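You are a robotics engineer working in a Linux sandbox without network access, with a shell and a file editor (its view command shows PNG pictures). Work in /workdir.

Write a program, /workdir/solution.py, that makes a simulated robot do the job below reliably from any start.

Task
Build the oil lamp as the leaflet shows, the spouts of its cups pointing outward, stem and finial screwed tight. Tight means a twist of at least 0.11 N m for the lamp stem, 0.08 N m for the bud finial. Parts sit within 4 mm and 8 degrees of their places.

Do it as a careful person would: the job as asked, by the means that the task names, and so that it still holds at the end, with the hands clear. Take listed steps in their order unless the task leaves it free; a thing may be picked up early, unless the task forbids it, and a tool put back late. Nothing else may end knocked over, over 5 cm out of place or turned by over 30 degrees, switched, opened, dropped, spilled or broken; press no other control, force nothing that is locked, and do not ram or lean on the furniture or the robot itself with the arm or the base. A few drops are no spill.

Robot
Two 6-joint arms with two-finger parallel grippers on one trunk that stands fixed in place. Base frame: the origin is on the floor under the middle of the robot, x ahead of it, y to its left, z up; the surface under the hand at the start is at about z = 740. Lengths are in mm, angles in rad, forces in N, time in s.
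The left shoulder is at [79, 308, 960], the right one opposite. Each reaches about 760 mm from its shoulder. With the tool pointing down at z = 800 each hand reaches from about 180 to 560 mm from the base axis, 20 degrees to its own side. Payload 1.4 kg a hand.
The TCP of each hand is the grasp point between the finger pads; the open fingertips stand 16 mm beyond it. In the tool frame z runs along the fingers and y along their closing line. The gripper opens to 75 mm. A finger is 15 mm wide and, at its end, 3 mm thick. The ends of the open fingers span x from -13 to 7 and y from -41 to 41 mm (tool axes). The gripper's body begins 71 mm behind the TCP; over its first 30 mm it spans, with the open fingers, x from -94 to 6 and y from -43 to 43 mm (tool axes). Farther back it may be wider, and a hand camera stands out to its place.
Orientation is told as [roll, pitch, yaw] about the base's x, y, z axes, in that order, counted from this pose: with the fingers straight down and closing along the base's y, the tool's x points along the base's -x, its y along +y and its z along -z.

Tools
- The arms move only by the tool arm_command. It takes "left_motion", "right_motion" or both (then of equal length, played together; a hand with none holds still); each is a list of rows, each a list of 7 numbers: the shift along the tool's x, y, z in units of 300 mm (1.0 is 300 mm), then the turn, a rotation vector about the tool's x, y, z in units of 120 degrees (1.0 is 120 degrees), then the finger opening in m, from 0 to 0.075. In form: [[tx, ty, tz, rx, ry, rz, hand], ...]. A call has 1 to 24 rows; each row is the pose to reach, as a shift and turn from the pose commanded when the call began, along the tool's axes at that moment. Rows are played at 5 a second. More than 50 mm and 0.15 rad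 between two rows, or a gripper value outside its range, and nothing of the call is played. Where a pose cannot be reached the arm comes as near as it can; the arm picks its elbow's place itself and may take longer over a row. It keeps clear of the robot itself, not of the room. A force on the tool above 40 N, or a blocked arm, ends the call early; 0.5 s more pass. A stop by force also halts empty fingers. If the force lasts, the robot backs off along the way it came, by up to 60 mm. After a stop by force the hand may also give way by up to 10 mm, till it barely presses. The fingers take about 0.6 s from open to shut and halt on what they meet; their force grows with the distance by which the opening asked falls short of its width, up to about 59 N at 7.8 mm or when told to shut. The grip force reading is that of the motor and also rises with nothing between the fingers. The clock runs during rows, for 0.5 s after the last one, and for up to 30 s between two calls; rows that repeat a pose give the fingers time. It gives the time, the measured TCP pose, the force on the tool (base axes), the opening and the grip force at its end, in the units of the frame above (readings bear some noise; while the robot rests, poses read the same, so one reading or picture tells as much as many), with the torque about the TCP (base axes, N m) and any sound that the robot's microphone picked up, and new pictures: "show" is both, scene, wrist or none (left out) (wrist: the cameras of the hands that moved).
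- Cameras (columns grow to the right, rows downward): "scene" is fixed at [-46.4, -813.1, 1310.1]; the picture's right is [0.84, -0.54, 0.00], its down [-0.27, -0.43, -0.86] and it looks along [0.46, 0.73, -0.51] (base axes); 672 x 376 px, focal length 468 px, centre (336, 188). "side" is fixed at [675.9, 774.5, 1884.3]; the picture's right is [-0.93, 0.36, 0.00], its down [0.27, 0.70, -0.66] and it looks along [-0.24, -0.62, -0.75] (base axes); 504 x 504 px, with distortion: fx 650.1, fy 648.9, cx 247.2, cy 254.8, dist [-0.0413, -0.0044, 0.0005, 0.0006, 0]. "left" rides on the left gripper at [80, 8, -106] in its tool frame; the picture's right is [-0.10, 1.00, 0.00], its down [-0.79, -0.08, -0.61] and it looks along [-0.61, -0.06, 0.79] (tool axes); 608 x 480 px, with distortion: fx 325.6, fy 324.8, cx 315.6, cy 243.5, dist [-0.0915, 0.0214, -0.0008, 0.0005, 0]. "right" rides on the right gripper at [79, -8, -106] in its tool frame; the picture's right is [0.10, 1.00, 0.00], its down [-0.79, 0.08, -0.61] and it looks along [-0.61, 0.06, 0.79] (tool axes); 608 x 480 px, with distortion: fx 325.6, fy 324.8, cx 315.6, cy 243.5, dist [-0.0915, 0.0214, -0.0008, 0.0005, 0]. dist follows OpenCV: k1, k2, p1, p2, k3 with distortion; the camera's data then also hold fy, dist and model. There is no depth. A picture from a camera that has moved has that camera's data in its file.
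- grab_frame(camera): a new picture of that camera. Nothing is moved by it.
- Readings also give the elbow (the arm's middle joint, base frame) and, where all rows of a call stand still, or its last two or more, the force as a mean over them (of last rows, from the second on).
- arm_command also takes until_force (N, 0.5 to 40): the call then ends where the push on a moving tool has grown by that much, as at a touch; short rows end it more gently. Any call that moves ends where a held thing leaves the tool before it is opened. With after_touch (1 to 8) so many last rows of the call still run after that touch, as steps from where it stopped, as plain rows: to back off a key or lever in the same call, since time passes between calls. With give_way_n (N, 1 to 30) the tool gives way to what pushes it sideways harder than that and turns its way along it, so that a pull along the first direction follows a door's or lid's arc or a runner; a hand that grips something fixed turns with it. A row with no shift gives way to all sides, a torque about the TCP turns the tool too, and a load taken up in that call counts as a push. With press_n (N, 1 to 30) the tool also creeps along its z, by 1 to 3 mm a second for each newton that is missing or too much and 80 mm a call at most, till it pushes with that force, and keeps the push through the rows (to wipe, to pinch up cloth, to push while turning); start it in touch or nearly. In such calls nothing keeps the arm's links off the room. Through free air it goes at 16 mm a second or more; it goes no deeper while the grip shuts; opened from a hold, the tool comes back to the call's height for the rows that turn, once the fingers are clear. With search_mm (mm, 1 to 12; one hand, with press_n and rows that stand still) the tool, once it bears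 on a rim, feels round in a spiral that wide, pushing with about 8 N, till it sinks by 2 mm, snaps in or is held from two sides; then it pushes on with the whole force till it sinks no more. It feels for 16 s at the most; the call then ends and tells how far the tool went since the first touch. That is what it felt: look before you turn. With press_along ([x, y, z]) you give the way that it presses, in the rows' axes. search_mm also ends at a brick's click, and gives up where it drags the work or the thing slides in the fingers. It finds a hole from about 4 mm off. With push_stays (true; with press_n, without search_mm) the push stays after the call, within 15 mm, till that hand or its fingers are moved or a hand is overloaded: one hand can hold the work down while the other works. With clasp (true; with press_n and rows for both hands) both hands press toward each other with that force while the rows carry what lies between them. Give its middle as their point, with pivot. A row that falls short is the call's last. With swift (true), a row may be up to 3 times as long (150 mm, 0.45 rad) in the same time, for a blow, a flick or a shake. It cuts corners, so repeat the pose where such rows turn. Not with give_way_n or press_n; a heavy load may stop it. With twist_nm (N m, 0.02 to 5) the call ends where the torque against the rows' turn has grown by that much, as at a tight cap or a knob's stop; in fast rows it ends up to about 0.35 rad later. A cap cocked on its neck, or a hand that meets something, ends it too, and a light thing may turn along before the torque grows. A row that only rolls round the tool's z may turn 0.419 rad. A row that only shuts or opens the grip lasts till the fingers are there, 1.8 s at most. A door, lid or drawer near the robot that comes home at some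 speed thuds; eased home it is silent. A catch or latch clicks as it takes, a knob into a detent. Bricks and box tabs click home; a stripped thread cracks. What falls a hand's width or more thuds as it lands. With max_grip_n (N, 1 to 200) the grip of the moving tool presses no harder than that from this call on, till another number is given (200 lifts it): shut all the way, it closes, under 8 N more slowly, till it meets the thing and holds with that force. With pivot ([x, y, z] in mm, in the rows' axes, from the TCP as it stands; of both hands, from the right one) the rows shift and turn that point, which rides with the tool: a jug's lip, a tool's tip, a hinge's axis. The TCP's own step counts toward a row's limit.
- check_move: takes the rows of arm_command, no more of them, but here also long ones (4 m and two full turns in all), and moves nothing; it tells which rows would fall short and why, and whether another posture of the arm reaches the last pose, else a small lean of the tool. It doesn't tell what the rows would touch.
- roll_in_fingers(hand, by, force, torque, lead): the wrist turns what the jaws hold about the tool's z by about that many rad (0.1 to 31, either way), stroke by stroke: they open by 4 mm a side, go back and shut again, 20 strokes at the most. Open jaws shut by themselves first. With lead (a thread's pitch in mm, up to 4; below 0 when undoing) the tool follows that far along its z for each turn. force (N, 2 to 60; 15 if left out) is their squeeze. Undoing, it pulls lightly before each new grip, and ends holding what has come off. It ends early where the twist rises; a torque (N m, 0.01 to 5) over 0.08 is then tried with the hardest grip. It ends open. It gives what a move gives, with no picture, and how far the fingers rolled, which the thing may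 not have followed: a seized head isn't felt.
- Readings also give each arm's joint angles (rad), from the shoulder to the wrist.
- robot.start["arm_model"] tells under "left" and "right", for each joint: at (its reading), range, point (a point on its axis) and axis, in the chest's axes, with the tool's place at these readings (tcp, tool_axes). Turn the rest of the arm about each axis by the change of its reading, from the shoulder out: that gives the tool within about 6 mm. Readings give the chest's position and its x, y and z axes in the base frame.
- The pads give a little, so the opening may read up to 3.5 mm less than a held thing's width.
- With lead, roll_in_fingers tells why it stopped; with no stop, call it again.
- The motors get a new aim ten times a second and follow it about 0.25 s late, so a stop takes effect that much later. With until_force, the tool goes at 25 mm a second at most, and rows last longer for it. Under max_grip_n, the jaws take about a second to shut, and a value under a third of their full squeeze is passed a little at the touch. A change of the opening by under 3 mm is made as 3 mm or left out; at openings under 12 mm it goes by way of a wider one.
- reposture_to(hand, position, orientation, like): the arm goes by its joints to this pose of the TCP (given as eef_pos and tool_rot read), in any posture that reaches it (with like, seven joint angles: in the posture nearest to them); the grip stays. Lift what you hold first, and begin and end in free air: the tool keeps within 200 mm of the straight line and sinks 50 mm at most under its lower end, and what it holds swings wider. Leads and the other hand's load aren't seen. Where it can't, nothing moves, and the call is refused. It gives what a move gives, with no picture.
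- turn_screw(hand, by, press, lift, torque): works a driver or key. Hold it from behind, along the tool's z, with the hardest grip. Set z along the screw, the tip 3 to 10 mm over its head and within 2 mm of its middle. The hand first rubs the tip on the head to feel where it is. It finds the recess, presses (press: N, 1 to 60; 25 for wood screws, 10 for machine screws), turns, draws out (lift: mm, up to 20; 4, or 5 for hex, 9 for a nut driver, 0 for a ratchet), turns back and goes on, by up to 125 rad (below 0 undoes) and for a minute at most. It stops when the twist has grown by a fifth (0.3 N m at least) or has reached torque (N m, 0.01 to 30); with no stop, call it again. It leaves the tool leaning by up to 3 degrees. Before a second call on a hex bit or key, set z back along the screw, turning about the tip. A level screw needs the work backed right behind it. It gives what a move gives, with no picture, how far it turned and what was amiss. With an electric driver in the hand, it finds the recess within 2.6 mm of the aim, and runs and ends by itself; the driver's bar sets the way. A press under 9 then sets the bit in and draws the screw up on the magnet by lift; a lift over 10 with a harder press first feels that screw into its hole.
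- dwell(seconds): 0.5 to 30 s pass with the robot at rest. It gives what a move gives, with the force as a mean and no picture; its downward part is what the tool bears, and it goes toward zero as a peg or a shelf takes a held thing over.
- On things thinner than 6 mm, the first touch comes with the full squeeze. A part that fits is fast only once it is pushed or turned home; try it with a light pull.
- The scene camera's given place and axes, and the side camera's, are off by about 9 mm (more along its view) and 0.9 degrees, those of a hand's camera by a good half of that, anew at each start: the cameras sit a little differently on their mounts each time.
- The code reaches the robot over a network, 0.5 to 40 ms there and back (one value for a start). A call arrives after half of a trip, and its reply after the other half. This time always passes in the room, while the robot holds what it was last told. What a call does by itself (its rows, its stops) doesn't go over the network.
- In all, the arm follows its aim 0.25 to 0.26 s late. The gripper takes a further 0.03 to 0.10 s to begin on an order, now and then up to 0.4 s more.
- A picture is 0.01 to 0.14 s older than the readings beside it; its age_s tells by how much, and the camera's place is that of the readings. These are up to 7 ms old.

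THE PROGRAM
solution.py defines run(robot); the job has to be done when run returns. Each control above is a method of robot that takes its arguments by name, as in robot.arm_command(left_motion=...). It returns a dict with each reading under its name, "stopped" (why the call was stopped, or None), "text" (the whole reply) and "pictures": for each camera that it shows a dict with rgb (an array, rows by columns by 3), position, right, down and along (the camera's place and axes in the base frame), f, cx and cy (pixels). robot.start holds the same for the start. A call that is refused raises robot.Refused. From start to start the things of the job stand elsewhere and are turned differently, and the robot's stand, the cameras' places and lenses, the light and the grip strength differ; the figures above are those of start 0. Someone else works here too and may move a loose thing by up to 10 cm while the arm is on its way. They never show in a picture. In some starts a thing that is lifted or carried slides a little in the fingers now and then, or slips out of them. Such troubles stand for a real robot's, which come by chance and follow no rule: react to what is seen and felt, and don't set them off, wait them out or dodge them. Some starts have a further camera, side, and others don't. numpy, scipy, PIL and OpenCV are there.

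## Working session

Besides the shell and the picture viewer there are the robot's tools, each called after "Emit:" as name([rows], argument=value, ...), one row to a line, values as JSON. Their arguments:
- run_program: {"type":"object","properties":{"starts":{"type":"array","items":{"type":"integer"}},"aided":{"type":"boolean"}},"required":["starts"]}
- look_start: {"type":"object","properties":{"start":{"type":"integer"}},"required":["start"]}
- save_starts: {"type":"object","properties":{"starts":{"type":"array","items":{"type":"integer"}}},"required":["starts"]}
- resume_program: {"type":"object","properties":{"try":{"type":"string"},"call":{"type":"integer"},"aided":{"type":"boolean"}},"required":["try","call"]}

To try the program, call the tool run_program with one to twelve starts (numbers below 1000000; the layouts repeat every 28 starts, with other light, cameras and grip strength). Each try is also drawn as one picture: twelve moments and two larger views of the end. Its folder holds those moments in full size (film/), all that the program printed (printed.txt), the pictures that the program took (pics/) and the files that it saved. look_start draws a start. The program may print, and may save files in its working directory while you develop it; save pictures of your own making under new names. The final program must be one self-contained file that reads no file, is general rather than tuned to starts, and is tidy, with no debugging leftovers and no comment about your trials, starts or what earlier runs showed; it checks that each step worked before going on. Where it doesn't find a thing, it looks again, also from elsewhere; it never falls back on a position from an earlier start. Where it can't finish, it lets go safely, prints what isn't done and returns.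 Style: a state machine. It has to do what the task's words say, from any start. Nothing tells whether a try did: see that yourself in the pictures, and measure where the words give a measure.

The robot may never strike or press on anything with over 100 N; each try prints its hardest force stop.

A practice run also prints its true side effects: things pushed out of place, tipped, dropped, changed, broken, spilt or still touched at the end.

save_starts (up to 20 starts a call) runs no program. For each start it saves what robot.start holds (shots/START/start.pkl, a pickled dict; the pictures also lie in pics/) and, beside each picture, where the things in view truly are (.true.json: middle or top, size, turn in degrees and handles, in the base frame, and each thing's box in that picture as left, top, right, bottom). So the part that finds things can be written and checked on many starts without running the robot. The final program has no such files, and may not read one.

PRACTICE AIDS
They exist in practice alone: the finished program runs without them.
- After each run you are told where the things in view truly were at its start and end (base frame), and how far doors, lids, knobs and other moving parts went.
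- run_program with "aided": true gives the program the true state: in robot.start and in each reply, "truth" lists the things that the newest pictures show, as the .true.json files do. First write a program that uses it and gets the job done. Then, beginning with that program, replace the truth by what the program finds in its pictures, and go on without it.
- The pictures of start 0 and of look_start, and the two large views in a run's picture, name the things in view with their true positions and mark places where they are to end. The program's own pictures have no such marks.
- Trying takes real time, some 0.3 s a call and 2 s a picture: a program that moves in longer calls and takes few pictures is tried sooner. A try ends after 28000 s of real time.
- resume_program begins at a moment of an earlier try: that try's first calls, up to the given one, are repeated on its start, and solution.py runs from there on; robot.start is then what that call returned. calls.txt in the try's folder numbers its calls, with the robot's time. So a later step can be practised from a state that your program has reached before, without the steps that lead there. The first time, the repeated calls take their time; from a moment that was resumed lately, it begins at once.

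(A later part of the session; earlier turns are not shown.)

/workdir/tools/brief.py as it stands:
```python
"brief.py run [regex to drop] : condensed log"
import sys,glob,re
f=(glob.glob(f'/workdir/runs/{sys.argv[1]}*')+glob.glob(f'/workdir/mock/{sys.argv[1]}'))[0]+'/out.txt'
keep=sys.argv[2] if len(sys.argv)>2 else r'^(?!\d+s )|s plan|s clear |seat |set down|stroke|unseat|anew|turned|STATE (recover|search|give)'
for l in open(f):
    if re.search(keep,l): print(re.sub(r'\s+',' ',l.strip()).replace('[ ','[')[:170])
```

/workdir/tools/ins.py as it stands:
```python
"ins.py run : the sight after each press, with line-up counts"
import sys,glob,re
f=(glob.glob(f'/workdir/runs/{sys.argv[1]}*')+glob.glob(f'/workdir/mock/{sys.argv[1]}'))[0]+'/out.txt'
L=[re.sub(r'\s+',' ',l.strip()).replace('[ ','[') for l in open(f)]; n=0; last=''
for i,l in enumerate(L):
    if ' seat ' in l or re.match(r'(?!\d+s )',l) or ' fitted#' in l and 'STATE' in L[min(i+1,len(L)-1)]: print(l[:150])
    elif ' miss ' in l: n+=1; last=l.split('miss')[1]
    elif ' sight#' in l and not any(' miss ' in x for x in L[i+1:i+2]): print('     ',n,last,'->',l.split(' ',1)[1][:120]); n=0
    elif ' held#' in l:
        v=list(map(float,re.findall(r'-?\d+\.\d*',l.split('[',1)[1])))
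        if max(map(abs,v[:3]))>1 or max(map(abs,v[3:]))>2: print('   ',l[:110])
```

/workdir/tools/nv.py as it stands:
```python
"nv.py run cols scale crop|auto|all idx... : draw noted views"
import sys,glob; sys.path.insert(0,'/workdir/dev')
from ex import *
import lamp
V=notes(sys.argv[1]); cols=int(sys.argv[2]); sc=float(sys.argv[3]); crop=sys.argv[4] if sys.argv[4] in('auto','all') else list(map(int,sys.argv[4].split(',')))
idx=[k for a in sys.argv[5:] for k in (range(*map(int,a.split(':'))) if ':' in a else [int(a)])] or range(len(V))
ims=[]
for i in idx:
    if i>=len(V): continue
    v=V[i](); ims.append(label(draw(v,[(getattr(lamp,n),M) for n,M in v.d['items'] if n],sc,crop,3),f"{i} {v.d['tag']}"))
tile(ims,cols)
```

Emit:
run_program(starts=[29,47,33,55])

```text
start 29: the program ran to its end; ended at 1476 s after 1339 calls; force stops 1, the hardest at 40 N; side effects: none; picture: runs/036_start29/film.png
truly, at the start (base frame, mm): lamp arm middle [504.0, 384.0, 780.0], turned 0.0 degrees; oil cup middle [590.0, -65.0, 762.0], turned 84.0 degrees; lamp arm middle [504.0, 342.0, 780.0], turned 0.0 degrees; oil cup middle [435.0, -62.0, 762.0], turned -88.0 degrees; lamp arm middle [504.0, 300.0, 780.0], turned 0.0 degrees; oil cup middle [449.0, -242.0, 762.0], turned -124.0 degrees; lamp arm middle [504.0, 258.0, 780.0], turned 0.0 degrees; oil cup middle [379.0, -140.0, 762.0], turned 116.0 degrees; lamp arm middle [504.0, 216.0, 780.0], turned 0.0 degrees; oil cup middle [387.0, -345.0, 753.0], turned -177.0 degrees; locking collar middle [589.0, 149.0, 757.0], turned -25.0 degrees; top dish middle [607.0, -264.0, 761.0], turned 177.0 degrees; lamp stem middle [706.0, 324.0, 752.0], turned 33.0 degrees; bud finial middle [364.0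, 85.0, 760.0], turned 111.0 degrees; oil lamp base middle [475.0, 50.0, 805.0], turned -90.0 degrees; red pill case middle [380.0, 675.0, 749.0], turned 90.0 degrees
truly, at the end (base frame, mm): lamp arm middle [317.0, 20.0, 821.0], turned -143.0 degrees; oil cup middle [591.0, -66.0, 762.0], turned 84.0 degrees; lamp arm middle [504.0, 341.0, 780.0], turned 0.0 degrees; oil cup middle [436.0, -63.0, 762.0], turned -88.0 degrees; lamp arm middle [383.0, 0.0, 821.0], turned -71.0 degrees; oil cup middle [450.0, -243.0, 762.0], turned -124.0 degrees; lamp arm middle [423.0, 56.0, 821.0], turned 1.0 degrees; oil cup middle [380.0, -141.0, 762.0], turned 116.0 degrees; lamp arm middle [360.0, 280.0, 767.0], turned 31.0 degrees; oil cup middle [387.0, -345.0, 753.0], turned -177.0 degrees; locking collar middle [589.0, 148.0, 757.0], turned -25.0 degrees; top dish middle [608.0, -265.0, 761.0], turned 177.0 degrees; lamp stem middle [706.0, 324.0, 752.0], turned 33.0 degrees; bud finial middle [385.0, 387.0, 760.0], turned -1.0 degrees; red pill case middle [380.0, 675.0, 749.0], turned 90.0 degrees; brass paperweight middle [470.0, 675.0, 748.0], turned 100.0 degrees

start 47: the program ran to its end; ended at 952 s after 554 calls; force stops 0; side effects: none; picture: runs/036_start47/film.png
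truly, at the start (base frame, mm): lamp arm middle [699.0, -156.0, 780.0], turned -45.0 degrees; oil cup middle [171.0, -662.0, 754.0], turned -59.0 degrees; lamp arm middle [669.0, -185.0, 780.0], turned -45.0 degrees; oil cup middle [487.0, -475.0, 762.0], turned -136.0 degrees; lamp arm middle [639.0, -215.0, 780.0], turned -45.0 degrees; oil cup middle [94.0, -529.0, 762.0], turned -154.0 degrees; lamp arm middle [610.0, -245.0, 780.0], turned -45.0 degrees; oil cup middle [223.0, -408.0, 762.0], turned -139.0 degrees; lamp arm middle [580.0, -274.0, 780.0], turned -45.0 degrees; oil cup middle [277.0, -309.0, 762.0], turned -53.0 degrees; locking collar middle [571.0, -65.0, 757.0], turned 12.0 degrees; top dish middle [287.0, -618.0, 761.0], turned -145.0 degrees; lamp stem middle [555.0, -499.0, 754.0], turned -15.0 degrees; bud finial middle [232.0, -692.0, 758.0], turned -121.0 degrees; oil lamp base middle [442.0, -371.0, 805.0], turned -135.0 degrees; red felt board middle [435.0, -364.0, 762.0], turned -135.0 degrees
truly, at the end (base frame, mm): lamp arm middle [699.0, -156.0, 780.0], turned -45.0 degrees; oil cup middle [171.0, -662.0, 754.0], turned -59.0 degrees; lamp arm middle [433.0, -313.0, 821.0], turned 99.0 degrees; oil cup middle [429.0, -575.0, 762.0], turned -149.0 degrees; lamp arm middle [495.0, -345.0, 821.0], turned 27.0 degrees; oil cup middle [94.0, -529.0, 762.0], turned -154.0 degrees; lamp arm middle [484.0, -413.0, 821.0], turned -45.0 degrees; oil cup middle [223.0, -408.0, 762.0], turned -139.0 degrees; lamp arm middle [415.0, -424.0, 821.0], turned -117.0 degrees; oil cup middle [277.0, -309.0, 762.0], turned -53.0 degrees; locking collar middle [571.0, -65.0, 757.0], turned 13.0 degrees; top dish middle [287.0, -618.0, 761.0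], turned -145.0 degrees; lamp stem middle [317.0, -727.0, 751.0], turned -60.0 degrees; bud finial middle [233.0, -693.0, 758.0], turned -114.0 degrees; oil lamp base middle [442.0, -371.0, 805.0], turned -135.0 degrees; red felt board middle [435.0, -364.0, 762.0], turned -135.0 degrees

start 33: the program ran to its end; ended at 1448 s after 997 calls; force stops 1, the hardest at 40 N; side effects: none; picture: runs/036_start33/film.png
truly, at the start (base frame, mm): lamp arm middle [554.0, 234.0, 780.0], turned 0.0 degrees; oil cup middle [468.0, -495.0, 753.0], turned 175.0 degrees; lamp arm middle [554.0, 192.0, 780.0], turned 0.0 degrees; oil cup middle [658.0, -259.0, 762.0], turned 45.0 degrees; lamp arm middle [554.0, 150.0, 780.0], turned 0.0 degrees; oil cup middle [542.0, -437.0, 762.0], turned -168.0 degrees; lamp arm middle [554.0, 108.0, 780.0], turned 0.0 degrees; oil cup middle [559.0, -208.0, 762.0], turned 131.0 degrees; lamp arm middle [554.0, 66.0, 780.0], turned 0.0 degrees; oil cup middle [557.0, -295.0, 762.0], turned 124.0 degrees; locking collar middle [435.0, 197.0, 757.0], turned 163.0 degrees; top dish middle [661.0, -88.0, 761.0], turned -168.0 degrees; lamp stem middle [464.0, -236.0, 760.0], turned 47.0 degrees; bud finial middle [386.0, -483.0, 753.0], turned -29.0 degrees; red pill case middle [430.0, 525.0, 749.0], turned 90.0 degrees; oil lamp base middle [525.0, -100.0, 805.0], turned -90.0 degrees
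truly, at the end (base frame, mm): lamp arm middle [460.0, 2.0, 821.0], turned 55.0 degrees; oil cup middle [428.0, -143.0, 844.0], turned -90.0 degrees; lamp arm middle [370.0, -65.0, 821.0], turned -161.0 degrees; oil cup middle [519.0, -75.0, 844.0], turned -17.0 degrees; lamp arm middle [390.0, 1.0, 821.0], turned 127.0 degrees; oil cup middle [335.0, -77.0, 844.0], turned -161.0 degrees; lamp arm middle [427.0, -105.0, 821.0], turned -89.0 degrees; oil cup middle [368.0, 32.0, 844.0], turned 127.0 degrees; lamp arm middle [482.0, -64.0, 821.0], turned -17.0 degrees; oil cup middle [482.0, 33.0, 844.0], turned 51.0 degrees; locking collar middle [427.0, -46.0, 844.0], turned 164.0 degrees; top dish middle [427.0, -46.0, 920.0], turned -150.0 degrees; lamp stem middle [426.0, -46.0, 897.0], turned -105.0 degrees; bud finial middle [426.0, -46.0, 954.0], turned -87.0 degrees; red pill case middle [430.0, 525.0, 749.0], turned 90.0 degrees; brown mailer right front ear middle [396.0, 675.0, 741.0], turned to -0.0 degrees (shut 90.0, open 0.0)
truly, parts that move: brown mailer right front ear turns from 90 (shut) to 0 (open) degrees: -0 at the start, -0 to -0 on the way, -0 at the end

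start 55: the program ran to its end; ended at 1345 s after 900 calls; force stops 0; side effects: none; picture: runs/036_start55/film.png
truly, at the start (base frame, mm): lamp arm middle [404.0, 384.0, 780.0], turned 0.0 degrees; oil cup middle [328.0, -64.0, 762.0], turned 114.0 degrees; lamp arm middle [404.0, 342.0, 780.0], turned 0.0 degrees; oil cup middle [386.0, -342.0, 753.0], turned 20.0 degrees; lamp arm middle [404.0, 300.0, 780.0], turned 0.0 degrees; oil cup middle [240.0, -226.0, 762.0], turned -63.0 degrees; lamp arm middle [404.0, 258.0, 780.0], turned 0.0 degrees; oil cup middle [501.0, 88.0, 762.0], turned 64.0 degrees; lamp arm middle [404.0, 216.0, 780.0], turned 0.0 degrees; oil cup middle [246.0, -39.0, 762.0], turned -84.0 degrees; locking collar middle [239.0, 289.0, 757.0], turned 126.0 degrees; top dish middle [434.0, -201.0, 761.0], turned -169.0 degrees; lamp stem middle [236.0, 43.0, 761.0], turned 129.0 degrees; bud finial middle [416.0, -38.0, 760.0], turned -150.0 degrees; oil lamp base middle [375.0, 50.0, 805.0], turned -90.0 degrees; red felt board middle [365.0, 50.0, 762.0], turned -90.0 degrees
truly, at the end (base frame, mm): lamp arm middle [432.0, 36.0, 821.0], turned -14.0 degrees; oil cup middle [382.0, -46.0, 844.0], turned -86.0 degrees; lamp arm middle [379.0, -9.0, 821.0], turned -86.0 degrees; oil cup middle [285.0, 14.0, 844.0], turned -158.0 degrees; lamp arm middle [320.0, 28.0, 821.0], turned -158.0 degrees; oil cup middle [427.0, 132.0, 844.0], turned 58.0 degrees; lamp arm middle [337.0, 95.0, 821.0], turned 130.0 degrees; oil cup middle [313.0, 125.0, 844.0], turned 130.0 degrees; lamp arm middle [407.0, 100.0, 821.0], turned 58.0 degrees; oil cup middle [469.0, 27.0, 844.0], turned -14.0 degrees; locking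 collar middle [375.0, 50.0, 844.0], turned -61.0 degrees; top dish middle [375.0, 51.0, 920.0], turned 165.0 degrees; lamp stem middle [375.0, 50.0, 897.0], turned -5.0 degrees; bud finial middle [375.0, 50.0, 954.0], turned 45.0 degrees; red pill case middle [280.0, 675.0, 749.0], turned 90.0 degrees; brass paperweight middle [370.0, 675.0, 748.0], turned 100.0 degrees
truly, parts that move: brown mailer right inner wall turns from 90 (shut) to 0 (open) degrees: 0 at the start, 0 to 0 on the way, 0 at the end
```

```bash
cd /workdir; for s in 29 47; do echo == $s; python tools/brief.py 036_start$s '^(?!\d+s )|s plan|s clear |seat |set down|stroke|unseat|anew|turned|errors|site' | cut -c1-150 | head -60; done
```

```text
== 29
4s errors right [0.0, 0.49, 0.31, 3.37, 0.01, 1.13] [-2.98 0.4 -9.65][-0.1 0.3 0.47] [-0.01 -0. 0.38 0.07] [461.2 52.28 -0.04]
11s errors left [1.18, -0.69, 0.52, 0.43, 1.53, -1.6] [4.36 -2.7 0.1 ][0.48 -0.16 -0.37] [0.02 0.06 0.5 0.04] [466.16 47.69 -0.76]
30s site [466.16 47.69 749. ] [364.67 56.91 749. ] 2.67 1.76
32s clear finial [355.02 83.42 758.18] 0.10 inf 3.60
33s anew#56 finial 0.42 [354.94 86.09 760.35] 88.78
36s set down finial left [379.91 365.21 760. ] 90.00 1.65 1.50 72
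37s anew#61 finial 0.28 [380.05 381.2 769.37] 21.45
37s stroke base left 3.00 0.00 1.00
37s turned 0.00 [-121.4 11.03 -0. ] -0.29 [-113.74 9.92 0.85]
37s plan arm [501.04 300.12 781.08] left True 0.00 0.18 0.00 0.18 0.00
38s seat arm left 4 0.41 0.00 6.25
39s plan arm [500.18 258.06 779.61] left True 0.00 0.35 0.00 0.18 0.00
39s seat arm left 0 1.38 0.00 5.26
40s plan arm [497.95 381.52 778.71] left True 0.00 0.57 0.00 0.18 0.00
40s seat arm left 3 0.92 0.00 5.60
41s plan arm [499.52 215.97 778.89] left True 0.00 0.80 0.00 0.25 0.00
41s seat arm left 1 0.73 0.00 5.39
mount: stopped in row 5 (left hand): the held thing left the tool; the commanded pose is now the measured one
the arm has fallen
43s plan arm [353.17 236.15 765.76] left True 0.00 0.26 0.00 0.25 0.00
44s seat arm left 1 4.22 0.00 5.07
mount: the arm does not go into its seat
50s seat arm left 1 3.43 0.00 6.16
mount: the arm does not go into its seat
57s seat arm left 1 3.10 0.00 6.03
58s set down arm left [323.89 257.25 765.3 ] 10.00 0.37 0.25 18
58s plan arm [352.14 277.28 765.02] left True 0.00 0.28 0.00 0.28 0.00
58s seat arm left 1 2.97 0.00 5.35
mount: the arm does not go into its seat
65s seat arm left 1 4.75 0.00 5.83
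mount: stopped in row 2 (left hand): the force on the tool passed its limit at 40 N (the readings are from after the stop); the commanded pose is now 
68s seat arm left 1 5.21 0.00 9.79
69s set down arm left [323.89 257.25 765.3 ] 10.00 0.39 0.28 18
69s plan arm [355.48 278.04 764.41] left True 0.00 0.29 0.00 0.29 0.00
70s seat arm left 1 2.90 0.00 5.41
mount: the arm does not go into its seat
79s seat arm left 1 4.90 0.00 6.07
mount: the arm does not go into its seat
94s seat arm left 1 5.41 0.00 5.86
95s set down arm left [323.89 257.25 765.3 ] 10.00 0.40 0.29 18
95s plan arm [354.65 279.36 764.79] left True 0.00 0.39 0.00 0.39 0.00
95s seat arm left 1 3.03 0.00 5.20
mount: the arm does not go into its seat
113s seat arm left 1 4.59 0.00 5.71
mount: the arm does not go into its seat
119s seat arm left 1 5.15 0.00 5.53
120s set down arm left [323.89 257.25 765.3 ] 10.00 0.51 0.39 18
120s plan arm [352.1 279.33 764.6 ] left True 0.00 0.37 0.00 0.37 0.00
120s seat arm left 1 3.20 0.00 5.26
mount: the arm does not go into its seat
130s set down arm left [323.89 257.25 765.3 ] 10.00 0.48 0.37 18
Not done: 2 x arm not fitted; 1 x collar not fitted; 1 x stem not fitted; 5 x cup not fitted; 1 x dish not fitted; 1 x finial not fitted
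REAL 1054.3903849124908
== 47
5s errors right [-0.0, -0.34, -0.37, 0.38, 0.18, 2.09] [4.02 -0.04 6.05][-0.23 0.19 -0.05] [0.03 0.03 0.42 0.03] [441.28 -369.96 26.63]
8s errors left [0.0, 0.0, 0.0, 0.0, 0.0, 0.0] [-2.36 -0.72 -10.37][-0.17 -0.25 -0.5 ] [0. 0. 0. 0.] [441.28 -369.96 26.63]
42s site [441.28 -369.96 749. ] [441.28 -369.96 749. ] 1.40 1.40
43s clear cup [485.48 -476.16 764.73] 0.11 inf 2.11
44s set down cup right [431.1 -572.15 749. ] 0.00 0.06 0.00 46
45s clear stem [554.02 -498.24 755.77] 1.43 inf 5.50
47s anew#94 finial 0.31 [542.47 -493.91 759.08] 90.67
49s set down stem right [350.85 -702.58 762.58] 92.70 2.23 2.06 63
51s anew#99 stem 0.24 [357.99 -700.59 769.13] 77.95
lay_down: the stem is not where it was
52s plan arm [609.46 -247.19 780.27] right True 0.00 0.86 0.01 0.18 0.00
52s seat arm right 4 0.16 0.00 18.96
53s plan arm [638.97 -218.15 780.77] right True 0.00 2.07 0.01 0.18 0.00
53s seat arm right 0 0.10 0.00 29.48
56s plan arm [637.95 -212.33 778.77] right False 0.00 2.64 0.02 0.18 0.00
pick: the arm is not where it was
not found: cup
67s plan arm [589.79 -272.38 773.41] right True 0.00 2.43 0.25 0.18 0.00
67s seat arm right 3 0.61 0.00 10.52
69s plan arm [681.23 -180.66 770.31] right False 0.00 3.47 0.25 0.24 0.00
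72s anew#198 arm 0.13 [649.03 -146.26 769.61] 104.23
pick: the arm is not where it was
not found: arm, cup
86s plan arm [670.34 -184.16 773.95] right False 0.00 3.05 0.05 0.25 0.00
87s set down arm right [259.68 -437.85 765.3 ] 10.00 1.19 0.25 15
89s anew#284 arm 0.25 [340.99 -459.59 770.19] 113.71
lay_down: the arm is not where it was
not found: arm, cup
119s plan arm [279.46 -467.69 768.17] right True 0.00 0.25 0.00 0.25 0.00
120s seat arm right 1 2.49 0.00 4.85
138s plan arm [625.1 -152.94 778.58] left True 0.00 inf inf 2.50 0.00
plan: no hand can take the arm as it lies
144s plan arm [655.58 -140.74 758.36] left True 0.00 inf inf 2.50 0.00
plan: no hand can take the arm as it lies
151s plan arm [624.22 -152.13 778.73] left True 0.00 inf inf 2.50 0.00
plan: no hand can take the arm as it lies
158s plan arm [720.09 -157.06 761.08] left True 0.00 inf inf 2.50 0.00
plan: no hand can take the arm as it lies
not found: arm
188s plan arm [711.51 -157.09 758.95] left True 0.00 inf inf 2.50 0.00
plan: no hand can take the arm as it lies
Not done: 1 x arm not fitted; 1 x collar not fitted; 1 x stem not fitted; 5 x cup not fitted; 1 x dish not fitted; 1 x finial not fitted
REAL 552.1133053302765
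```

```bash
cd /workdir; python tools/ins.py 036_start29 | cut -c1-170 | head -50; grep -n "seat arm left 1 0.73" -A22 runs/036_start29/out.txt | grep -v tap | cut -c1-170
```

```text
38s seat arm left 4 0.41 0.00 6.25
    38s held#67 0.56 0.56 117 [-2.25 -0.65 3.14][-0.08 -1.13 0.07]
      3  [0.23 -0.44] 0.01 8.30 -> sight#72 0.66 0.60 [0.28 -0.02 13.79][0.03 3.14 0.15] [2.3, -2.9, 12.6]
      2  [0.33 -0.22] 0.13 6.82 -> sight#75 0.65 0.55 [0.4 0.11 1.61][-0.07 1.76 0. ] [0.0, -1.1, 6.0]
39s fitted#77 arm 4 0.64 179 [0.22 -0.06 0.05][-0.55 1.53 0.07]
    39s held#80 0.47 0.48 128 [-1.39 0.29 0.34][0.16 0.27 0.06]
39s seat arm left 0 1.38 0.00 5.26
      2  [-0.19 -0.04] -0.32 7.56 -> sight#85 0.57 0.58 [0.14 -0.11 -0.02][0.55 0.03 0.07] [1.1, -1.2, 5.5]
40s fitted#87 arm 0 0.55 189 [0.29 -0.15 -0.02][-0.57 1.56 0. ]
40s seat arm left 3 0.92 0.00 5.60
    40s held#91 0.55 0.55 121 [-1.23 -0.58 1.72][-0.66 -0.72 -0.13]
      2  [-0.15 0.17] 0.19 7.65 -> sight#95 0.54 0.59 [0.3 -0.21 -0.73][-0.57 -0.57 0.12] [1.5, -1.1, 6.3]
41s fitted#97 arm 3 0.45 192 [0.2 0.05 -0.04][-0.44 1.47 -0.1 ]
    41s held#100 0.45 0.46 134 [-1.09 0.08 0.59][-0.24 0.31 -0.11]
41s seat arm left 1 0.73 0.00 5.39
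mount: stopped in row 5 (left hand): the held thing left the tool; the commanded pose is now the measured one
the arm has fallen
43s fitted#105 arm 3 0.53 223 [0.88 -0.13 -0.04][0.35 1.05 -1.15]
    44s held#113 0.49 0.48 107 [-0.6 -0.29 -1.18][-0.28 0.47 -0.56]
44s seat arm left 1 4.22 0.00 5.07
      2  [0.23 0.12] -0.19 9.37 -> sight#118 0.47 0.58 [0.06 0.46 13.83][0.38 0.53 -0.09] [0.4, 0.6, 14.1]
      3  [0.1 0.22] -0.14 8.36 -> sight#122 0.46 0.61 [0.34 -0.3 4.27][0.59 0.09 0.01] [0.9, 0.2, 6.8]
      0  [0.1 0.22] -0.14 8.36 -> sight#123 0.46 0.61 [0.4 -0.27 4.31][0.01 0.28 -0.14] [1.2, 1.4, 12.0]
      0  [0.1 0.22] -0.14 8.36 -> sight#124 0.47 0.62 [0.43 -0.27 4.29][-0.23 0.31 -0.13] [0.5, 2.6, 17.2]
      2  [-0.26 -0.11] -0.13 9.80 -> sight#127 0.45 0.60 [0.05 -0.05 4.5 ][0.41 0.05 0.04] [2.0, 0.3, 9.4]
      0  [-0.26 -0.11] -0.13 9.80 -> sight#128 0.46 0.61 [0.11 -0.09 4.51][0.36 0.49 -0.19] [1.2, -0.1, 13.0]
      0  [-0.26 -0.11] -0.13 9.80 -> sight#129 0.46 0.59 [0.16 -0.09 4.49][0.21 0.47 -0.24] [0.7, 1.4, 17.1]
      2  [-0.25 0.04] -0.09 8.46 -> sight#132 0.46 0.60 [0.12 0.01 4.81][0.39 0.19 -0.14] [0.6, 1.0, 9.4]
      0  [-0.25 0.04] -0.09 8.46 -> sight#133 0.46 0.60 [0.1 -0.01 4.84][-0.02 0.23 -0.14] [1.9, 1.1, 12.7]
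      0  [-0.25 0.04] -0.09 8.46 -> sight#134 0.47 0.61 [0.18 0.07 4.83][-0.38 0.37 -0.18] [-0.2, 1.9, 17.4]
      3  [-0.45 0.08] -0.19 10.63 -> sight#138 0.45 0.60 [-0.35 -0.04 5.02][0.16 0.15 0.01] [1.5, -0.9, 9.1]
      0  [-0.45 0.08] -0.19 10.63 -> sight#139 0.47 0.61 [-0.3 0.05 4.96][-0.03 0.2 -0.04] [0.0, 0.8, 12.2]
      0  [-0.45 0.08] -0.19 10.63 -> sight#140 0.45 0.60 [-0.34 0.04 4.9 ][-0.19 0.17 -0.02] [0.6, 2.4, 17.0]
      2  [-0.22 0.19] -0.10 5.88 -> sight#143 0.46 0.61 [-0.26 0.15 5.18][0.11 0.22 -0.07] [-0.2, 0.7, 7.7]
      0  [-0.22 0.19] -0.10 5.88 -> sight#144 0.46 0.60 [-0.26 0.11 5.12][0.06 0.31 -0.08] [0.2, 0.7, 13.3]
      0  [-0.22 0.19] -0.10 5.88 -> sight#145 0.45 0.61 [-0.25 0.17 5.15][-0.33 0.44 -0.12] [-0.2, 1.3, 16.2]
      2  [0.02 0.15] -0.12 8.69 -> sight#148 0.47 0.59 [-0.1 -1.74 16.1 ][-0.43 0.28 -0.04] [0.3, 0.7, 14.1]
mount: the arm does not go into its seat
50s fitted#153 arm 3 0.50 225 [1.85 -0.21 0.15][0.36 0.66 -2.54]
50s seat arm left 1 3.43 0.00 6.16
      2  [-0.21 0.14] -0.33 8.11 -> sight#158 0.47 0.61 [0.41 -0.03 4.68][0.24 0.01 0.07] [2.6, 0.6, 9.2]
      0  [-0.21 0.14] -0.33 8.11 -> sight#159 0.47 0.60 [0.4 -0.03 4.59][0.17 -0.1 -0.2 ] [1.4, 1.6, 13.0]
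      0  [-0.21 0.14] -0.33 8.11 -> sight#160 0.47 0.59 [0.38 -0.04 4.53][0.06 -0.1 -0.23] [0.0, 2.8, 16.0]
      5  [-0.33 0.45] -0.05 6.79 -> sight#166 0.46 0.61 [0. 0.07 4.79][0.35 -0.16 -0.2 ] [1.5, -0.1, 10.0]
      0  [-0.33 0.45] -0.05 6.79 -> sight#167 0.47 0.60 [0.09 0.13 4.71][0.13 0.08 -0.12] [0.7, 0.5, 13.7]
      0  [-0.33 0.45] -0.05 6.79 -> sight#168 0.47 0.61 [0.09 0.12 4.65][-0.04 0.28 -0.1 ] [0.4, 1.3, 16.1]
      4  [-0.04 0.14] -0.16 6.64 -> sight#173 0.47 0.60 [-0.02 -0.04 4.83][0.47 0.05 -0.05] [3.8, -0.4, 9.4]
      0  [-0.04 0.14] -0.16 6.64 -> sight#174 0.47 0.61 [0. -0.03 4.8 ][0.2 0.14 -0.03] [1.5, 0.8, 11.8]
      0  [-0.04 0.14] -0.16 6.64 -> sight#175 0.48 0.61 [-0.01 -0.01 4.76][-0.04 0.15 -0.02] [0.1, 2.3, 17.2]
      3  [0.02 0.3 ] 0.00 6.84 -> sight#179 0.46 0.59 [-0.03 -0.17 4.97][0.18 -0.16 -0.02] [1.8, -0.3, 9.2]
183:41s seat arm left 1 0.73 0.00 5.39
184-mount: stopped in row 5 (left hand): the held thing left the tool; the commanded pose is now the measured one
185-41s STATE recover
186-the arm has fallen
187-42s lamp#101 0.56 852 [-3.51 -1.12 -1.81][ 0.02 -0.06 -0.22]
188-42s lamp#102 0.56 861 [ 0.38 0.56 -0.01][-0.06 0.12 0.71]
189-43s fitted#103 arm 4 0.51 173 [ 0.2 -0.03 -0.01][ 0.02 1.32 -0.08]
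190-43s fitted#104 arm 0 0.60 164 [-0.17 -0.74 0.14][-0.45 1.55 -1.05]
191-43s fitted#105 arm 3 0.53 223 [ 0.88 -0.13 -0.04][ 0.35 1.05 -1.15]
192-43s STATE choose
193-43s STATE search
194-43s rack#106 0.02 [-0.15 9.91 -0.24][-1.29 0.31 7.61]
195-43s rack#107 0.08 [ 0.06 -0.31 -1.05][ 0.13 0.  -3.34]
196-43s rack#108 0.03 [ 0.85 -0.15 -0.75][ 0.48 -0.89 -5.44]
197-43s part#109 arm 0.68 [353.17 236.15 765.76] 9.90 14.20 928.94
198-43s explored#110 left 1061.43 770.23 2 [0, 0, 0, 0, 0, 0]
199-43s STATE choose
200-43s STATE plan
201-43s plan arm [353.17 236.15 765.76] left True 0.00 0.26 0.00 0.25 0.00
202-43s STATE pick
203-44s examine#111 arm 0.49 [ 1.33 2.04 -2.47][-0.57 -0.3  0.29]
204-44s refind#112 arm 0.51 249 [-0.16 -0.61 -0.03][-0.35 0.07 -0.19]
205-44s at grasp [-0.08 -0.91 1.72][ 0.04 0.03 -0.25] [0.2, -0.7, 2.6]
```

View /workdir/runs/036_start29/film.png

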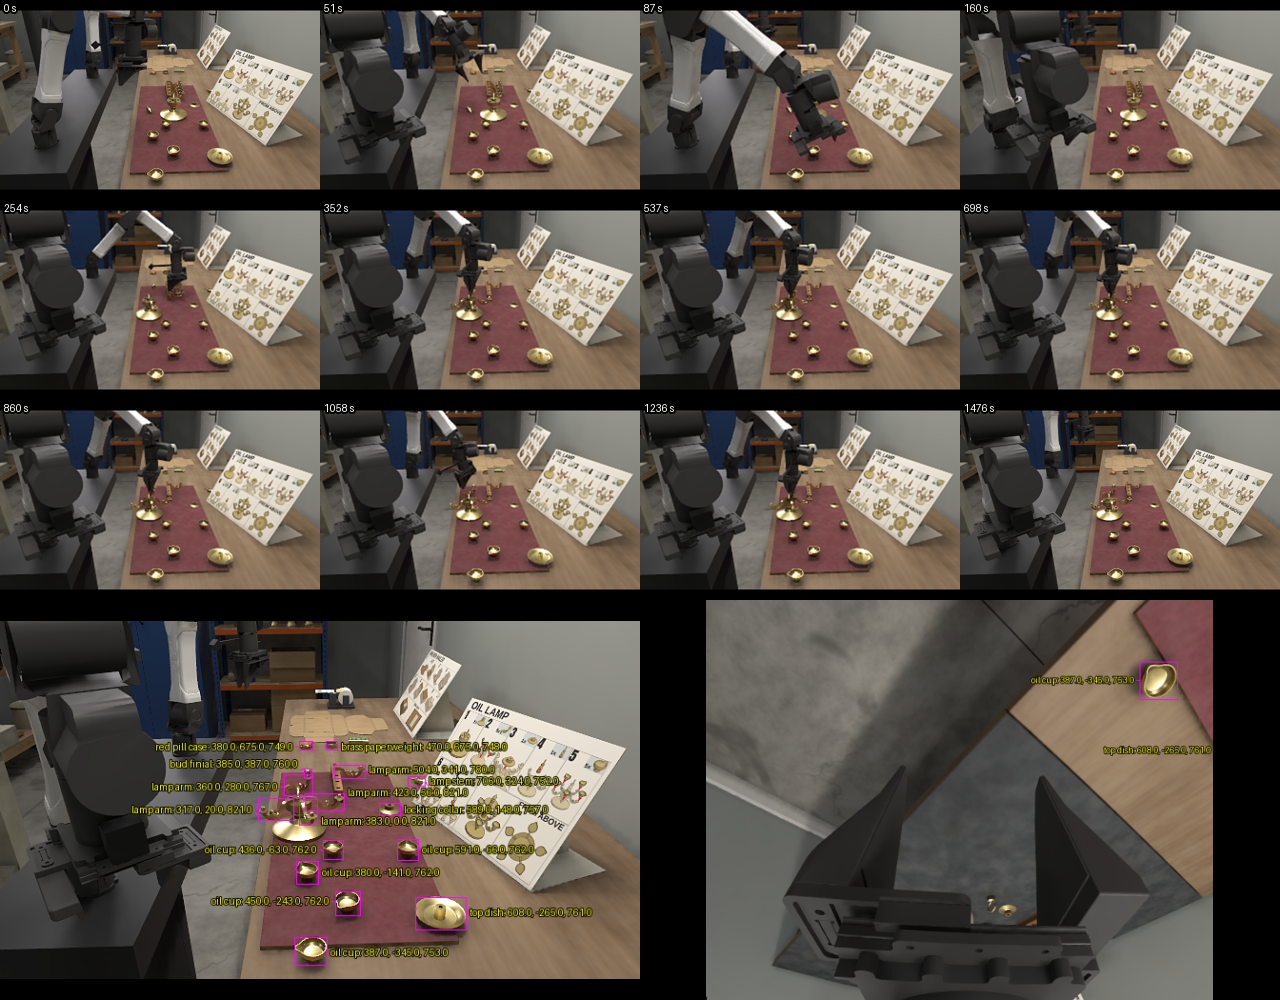

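```bash
cd /workdir; sed -n 203,232p runs/036_start29/out.txt | grep -v tap | cut -c1-150; grep "at grasp\|held#" runs/036_start29/out.txt | head -40 | cut -c1-120;  python tools/nv.py 036_start29 3 2.2 220,170,410,350 95 112 113 114 123 124
```

```text
44s examine#111 arm 0.49 [ 1.33 2.04 -2.47][-0.57 -0.3  0.29]
44s refind#112 arm 0.51 249 [-0.16 -0.61 -0.03][-0.35 0.07 -0.19]
44s at grasp [-0.08 -0.91 1.72][ 0.04 0.03 -0.25] [0.2, -0.7, 2.6]
44s grip 7.40
44s held#113 0.49 0.48 107 [-0.6 -0.29 -1.18][-0.28 0.47 -0.56]
44s STATE mount
44s seat arm left 1 4.22 0.00 5.07
44s held#114 0.48 0.49 112 [ 0.5  0.18 -0.72][-0.1  0.31 0.22]
44s lamp#115 0.48 945 [-0.77 -1.46 0.82][ 0.56 -0.14 0.28]
44s sight#116 0.47 0.53 [-1.71 -0.38 24.86][0.19 0.16 0.19] [1.8, -0.4, -0.7]
44s   miss [3.17 0.01] -0.19 9.45
44s sight#117 0.46 0.51 [-0.95 -3.  24.76][-0.57 -0.08 0.19] [-0.3, -0.2, -1.5]
44s   miss [0.23 0.12] -0.19 9.37
45s sight#118 0.47 0.58 [ 0.06 0.46 13.83][ 0.38 0.53 -0.09] [0.4, 0.6, 14.1]
45s sight#119 0.46 0.53 [-0.63 -0.85 23.7 ][0.04 0.71 0.13] [-0.6, 1.1, -0.7]
45s   miss [ 2.37 -0.55] -0.13 8.30
45s sight#120 0.47 0.53 [-0.12 -2.63 23.66][-0.48 0.5  0.17] [1.5, -0.4, -0.8]
45s   miss [ 0.4  -0.51] -0.17 8.27
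45s sight#121 0.47 0.53 [-0.67 -3.08 23.75][-0.56 0.68 0.14] [1.8, -0.5, -0.2]
45s   miss [0.1  0.22] -0.14 8.36
45s sight#122 0.46 0.61 [ 0.34 -0.3  4.27][0.59 0.09 0.01] [0.9, 0.2, 6.8]
45s sight#123 0.46 0.61 [ 0.4 -0.27 4.31][ 0.01 0.28 -0.14] [1.2, 1.4, 12.0]
45s sight#124 0.47 0.62 [ 0.43 -0.27 4.29][-0.23 0.31 -0.13] [0.5, 2.6, 17.2]
45s sight#125 0.46 0.53 [-1.69 -1.32 25.08][-0.16 0.45 0.15] [-1.5, 2.0, -1.2]
45s   miss [2.52 0.33] -0.15 9.67
33s at grasp [-0.16 0.33 0.5 ][-0.17 -0.43 0.21] [-0.6, -0.4, 1.8]
33s held#58 0.55 0.55 116 [-0.11 -0.03 -0.29][ 0.02 -0.01 -0.84]
36s held#59 0.54 0.54 116 [-0.07 -0.01 0.25][0.05 0.25 0.11]
37s at grasp [-1.51 -0.8  2.59][ 0.19 -0.07 0.29] [-2.6, 2.6, -0.1]
38s at grasp [-1.7 -0.14 0.13][ 0.02 -0.19 -0.06] [1.2, 0.0, 1.7]
38s held#66 0.42 0.45 136 [-0.77 0.47 0.13][ 0.01 0.58 -0.11]
38s held#67 0.56 0.56 117 [-2.25 -0.65 3.14][-0.08 -1.13 0.07]
39s at grasp [0.04 0.4 1.63][-0.1  0.09 -0.05] [-0.4, 1.2, 1.3]
39s held#80 0.47 0.48 128 [-1.39 0.29 0.34][0.16 0.27 0.06]
39s held#81 0.54 0.53 118 [-0.55 -0.16 0.71][ 0.14 -0.19 -0.14]
40s at grasp [-1.27 -0.42 0.11][-0.01 -0.1  0.21] [-1.1, -0.1, 2.3]
40s held#90 0.45 0.48 129 [-0.99 0.41 -0.02][-0.73 0.45 0.23]
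40s held#91 0.55 0.55 121 [-1.23 -0.58 1.72][-0.66 -0.72 -0.13]
41s at grasp [-0.68 0.05 0.13][ 0.07 -0.39 0.14] [0.2, 0.8, 0.9]
41s held#100 0.45 0.46 134 [-1.09 0.08 0.59][-0.24 0.31 -0.11]
44s at grasp [-0.08 -0.91 1.72][ 0.04 0.03 -0.25] [0.2, -0.7, 2.6]
44s held#113 0.49 0.48 107 [-0.6 -0.29 -1.18][-0.28 0.47 -0.56]
44s held#114 0.48 0.49 112 [ 0.5  0.18 -0.72][-0.1  0.31 0.22]
50s held#154 0.52 0.53 121 [-1.  -0.14 -0.05][ 0.45 -0.04 -0.3 ]
58s held#200 0.45 0.45 124 [-0.86 -0.04 0.56][ 0.22 3.04 -0.29]
58s at grasp [ 0.14 -0.44 1.08][ 0.21 -0.11 0.04] [-0.1, -0.5, 1.6]
58s held#204 0.47 0.47 117 [-0.5 -0.38 -1.17][-0.5  0.43 -0.45]
58s held#205 0.51 0.50 120 [ 0.42 0.04 -0.53][-0.36 0.25 0.12]
65s held#252 0.53 0.54 123 [-1.19 0.2  0.29][ 0.44 3.86 -0.2 ]
69s held#268 0.43 0.44 121 [-0.82 -0.16 -0.15][ 0.35 -0.06 -0.29]
69s at grasp [-0.5  1.06 1.46][-0.18 -0.18 0.11] [-0.2, -0.3, 0.8]
70s held#272 0.47 0.46 118 [-0.43 -0.13 -0.77][0.65 0.54 0.49]
70s held#273 0.53 0.52 124 [ 0.67 0.12 -0.88][-0.  0.35 0.09]
80s held#337 0.52 0.54 137 [-0.73 0.04 -0.3 ][ 0.43 0.61 -0.39]
95s held#434 0.45 0.46 132 [-0.83 0.32 -0.49][ 0.45 0.83 -0.37]
95s at grasp [0.92 0.58 1.06][-0.04 0.11 0.04] [0.0, -1.4, 1.8]
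95s held#438 0.48 0.49 116 [-0.54 -0.15 -1.05][0.37 0.3 0.42]
95s held#439 0.58 0.58 111 [ 0.26 0.04 -0.43][-0.08 0.24 0.01]
113s held#566 0.58 0.56 124 [-1.06 0.1  0.37][ 0.29 0.15 -0.21]
120s held#606 0.45 0.46 123 [-1.34 -0.19 0.23][ 0.31 0.24 -0.29]
120s at grasp [0.55 1.17 1.24][-0.39 0.03 0.01] [0.5, -1.7, 1.9]
120s held#610 0.49 0.47 106 [-0.71 -0.16 -1.27][0.31 0.68 0.68]
120s held#611 0.58 0.59 115 [ 0.71 0.15 -0.99][-0.  0.33 0.06]
130s held#673 0.47 0.48 123 [-0.68 0.31 -0.05][ 0.43 0.38 -0. ]
```

View /workdir/tmp/a.png

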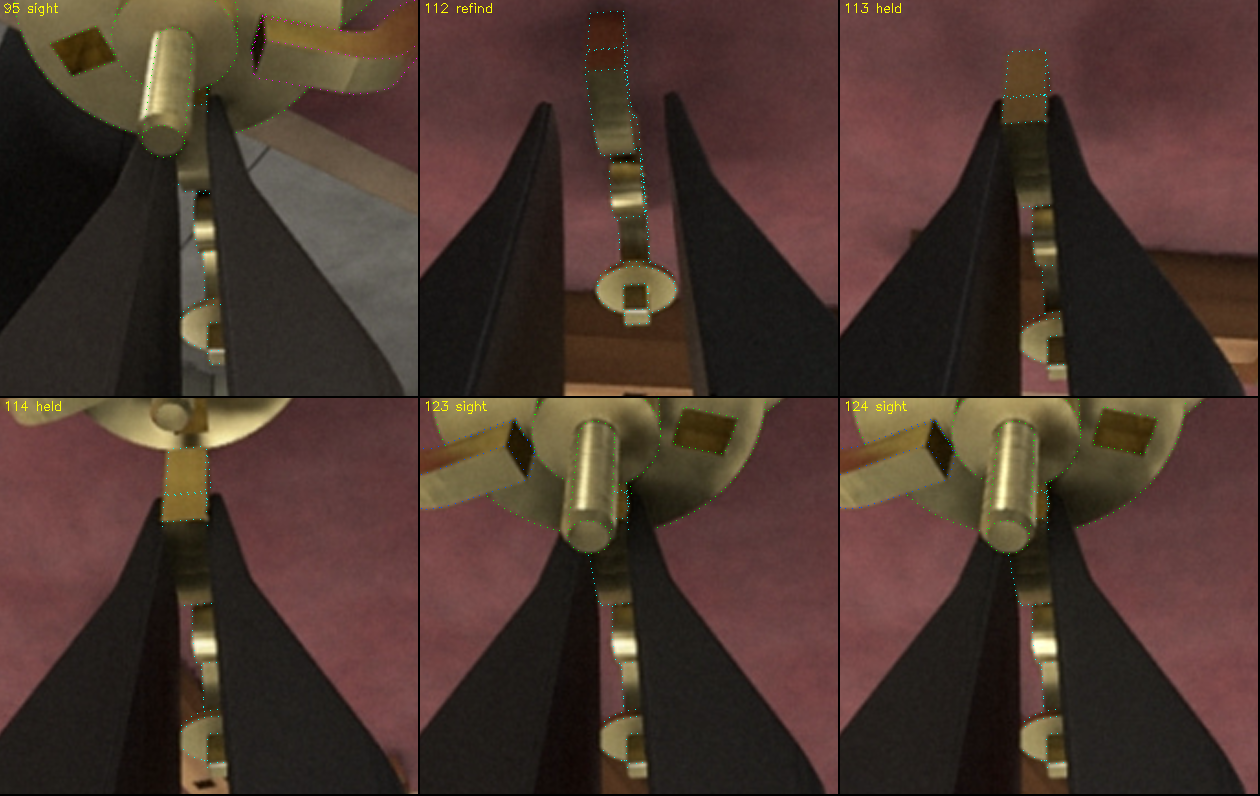

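```bash
cd /workdir; wc -l src/*
```

```text
   101 src/10_geometry.py
    14 src/15_dev.py
   113 src/20_mesh.py
    62 src/25_parts.py
   117 src/27_kinds.py
   230 src/30_vision.py
   285 src/40_hand.py
   176 src/50_bench.py
   368 src/55_looking.py
   223 src/60_handling.py
   248 src/70_fitting.py
   285 src/80_states.py
  2222 total
```

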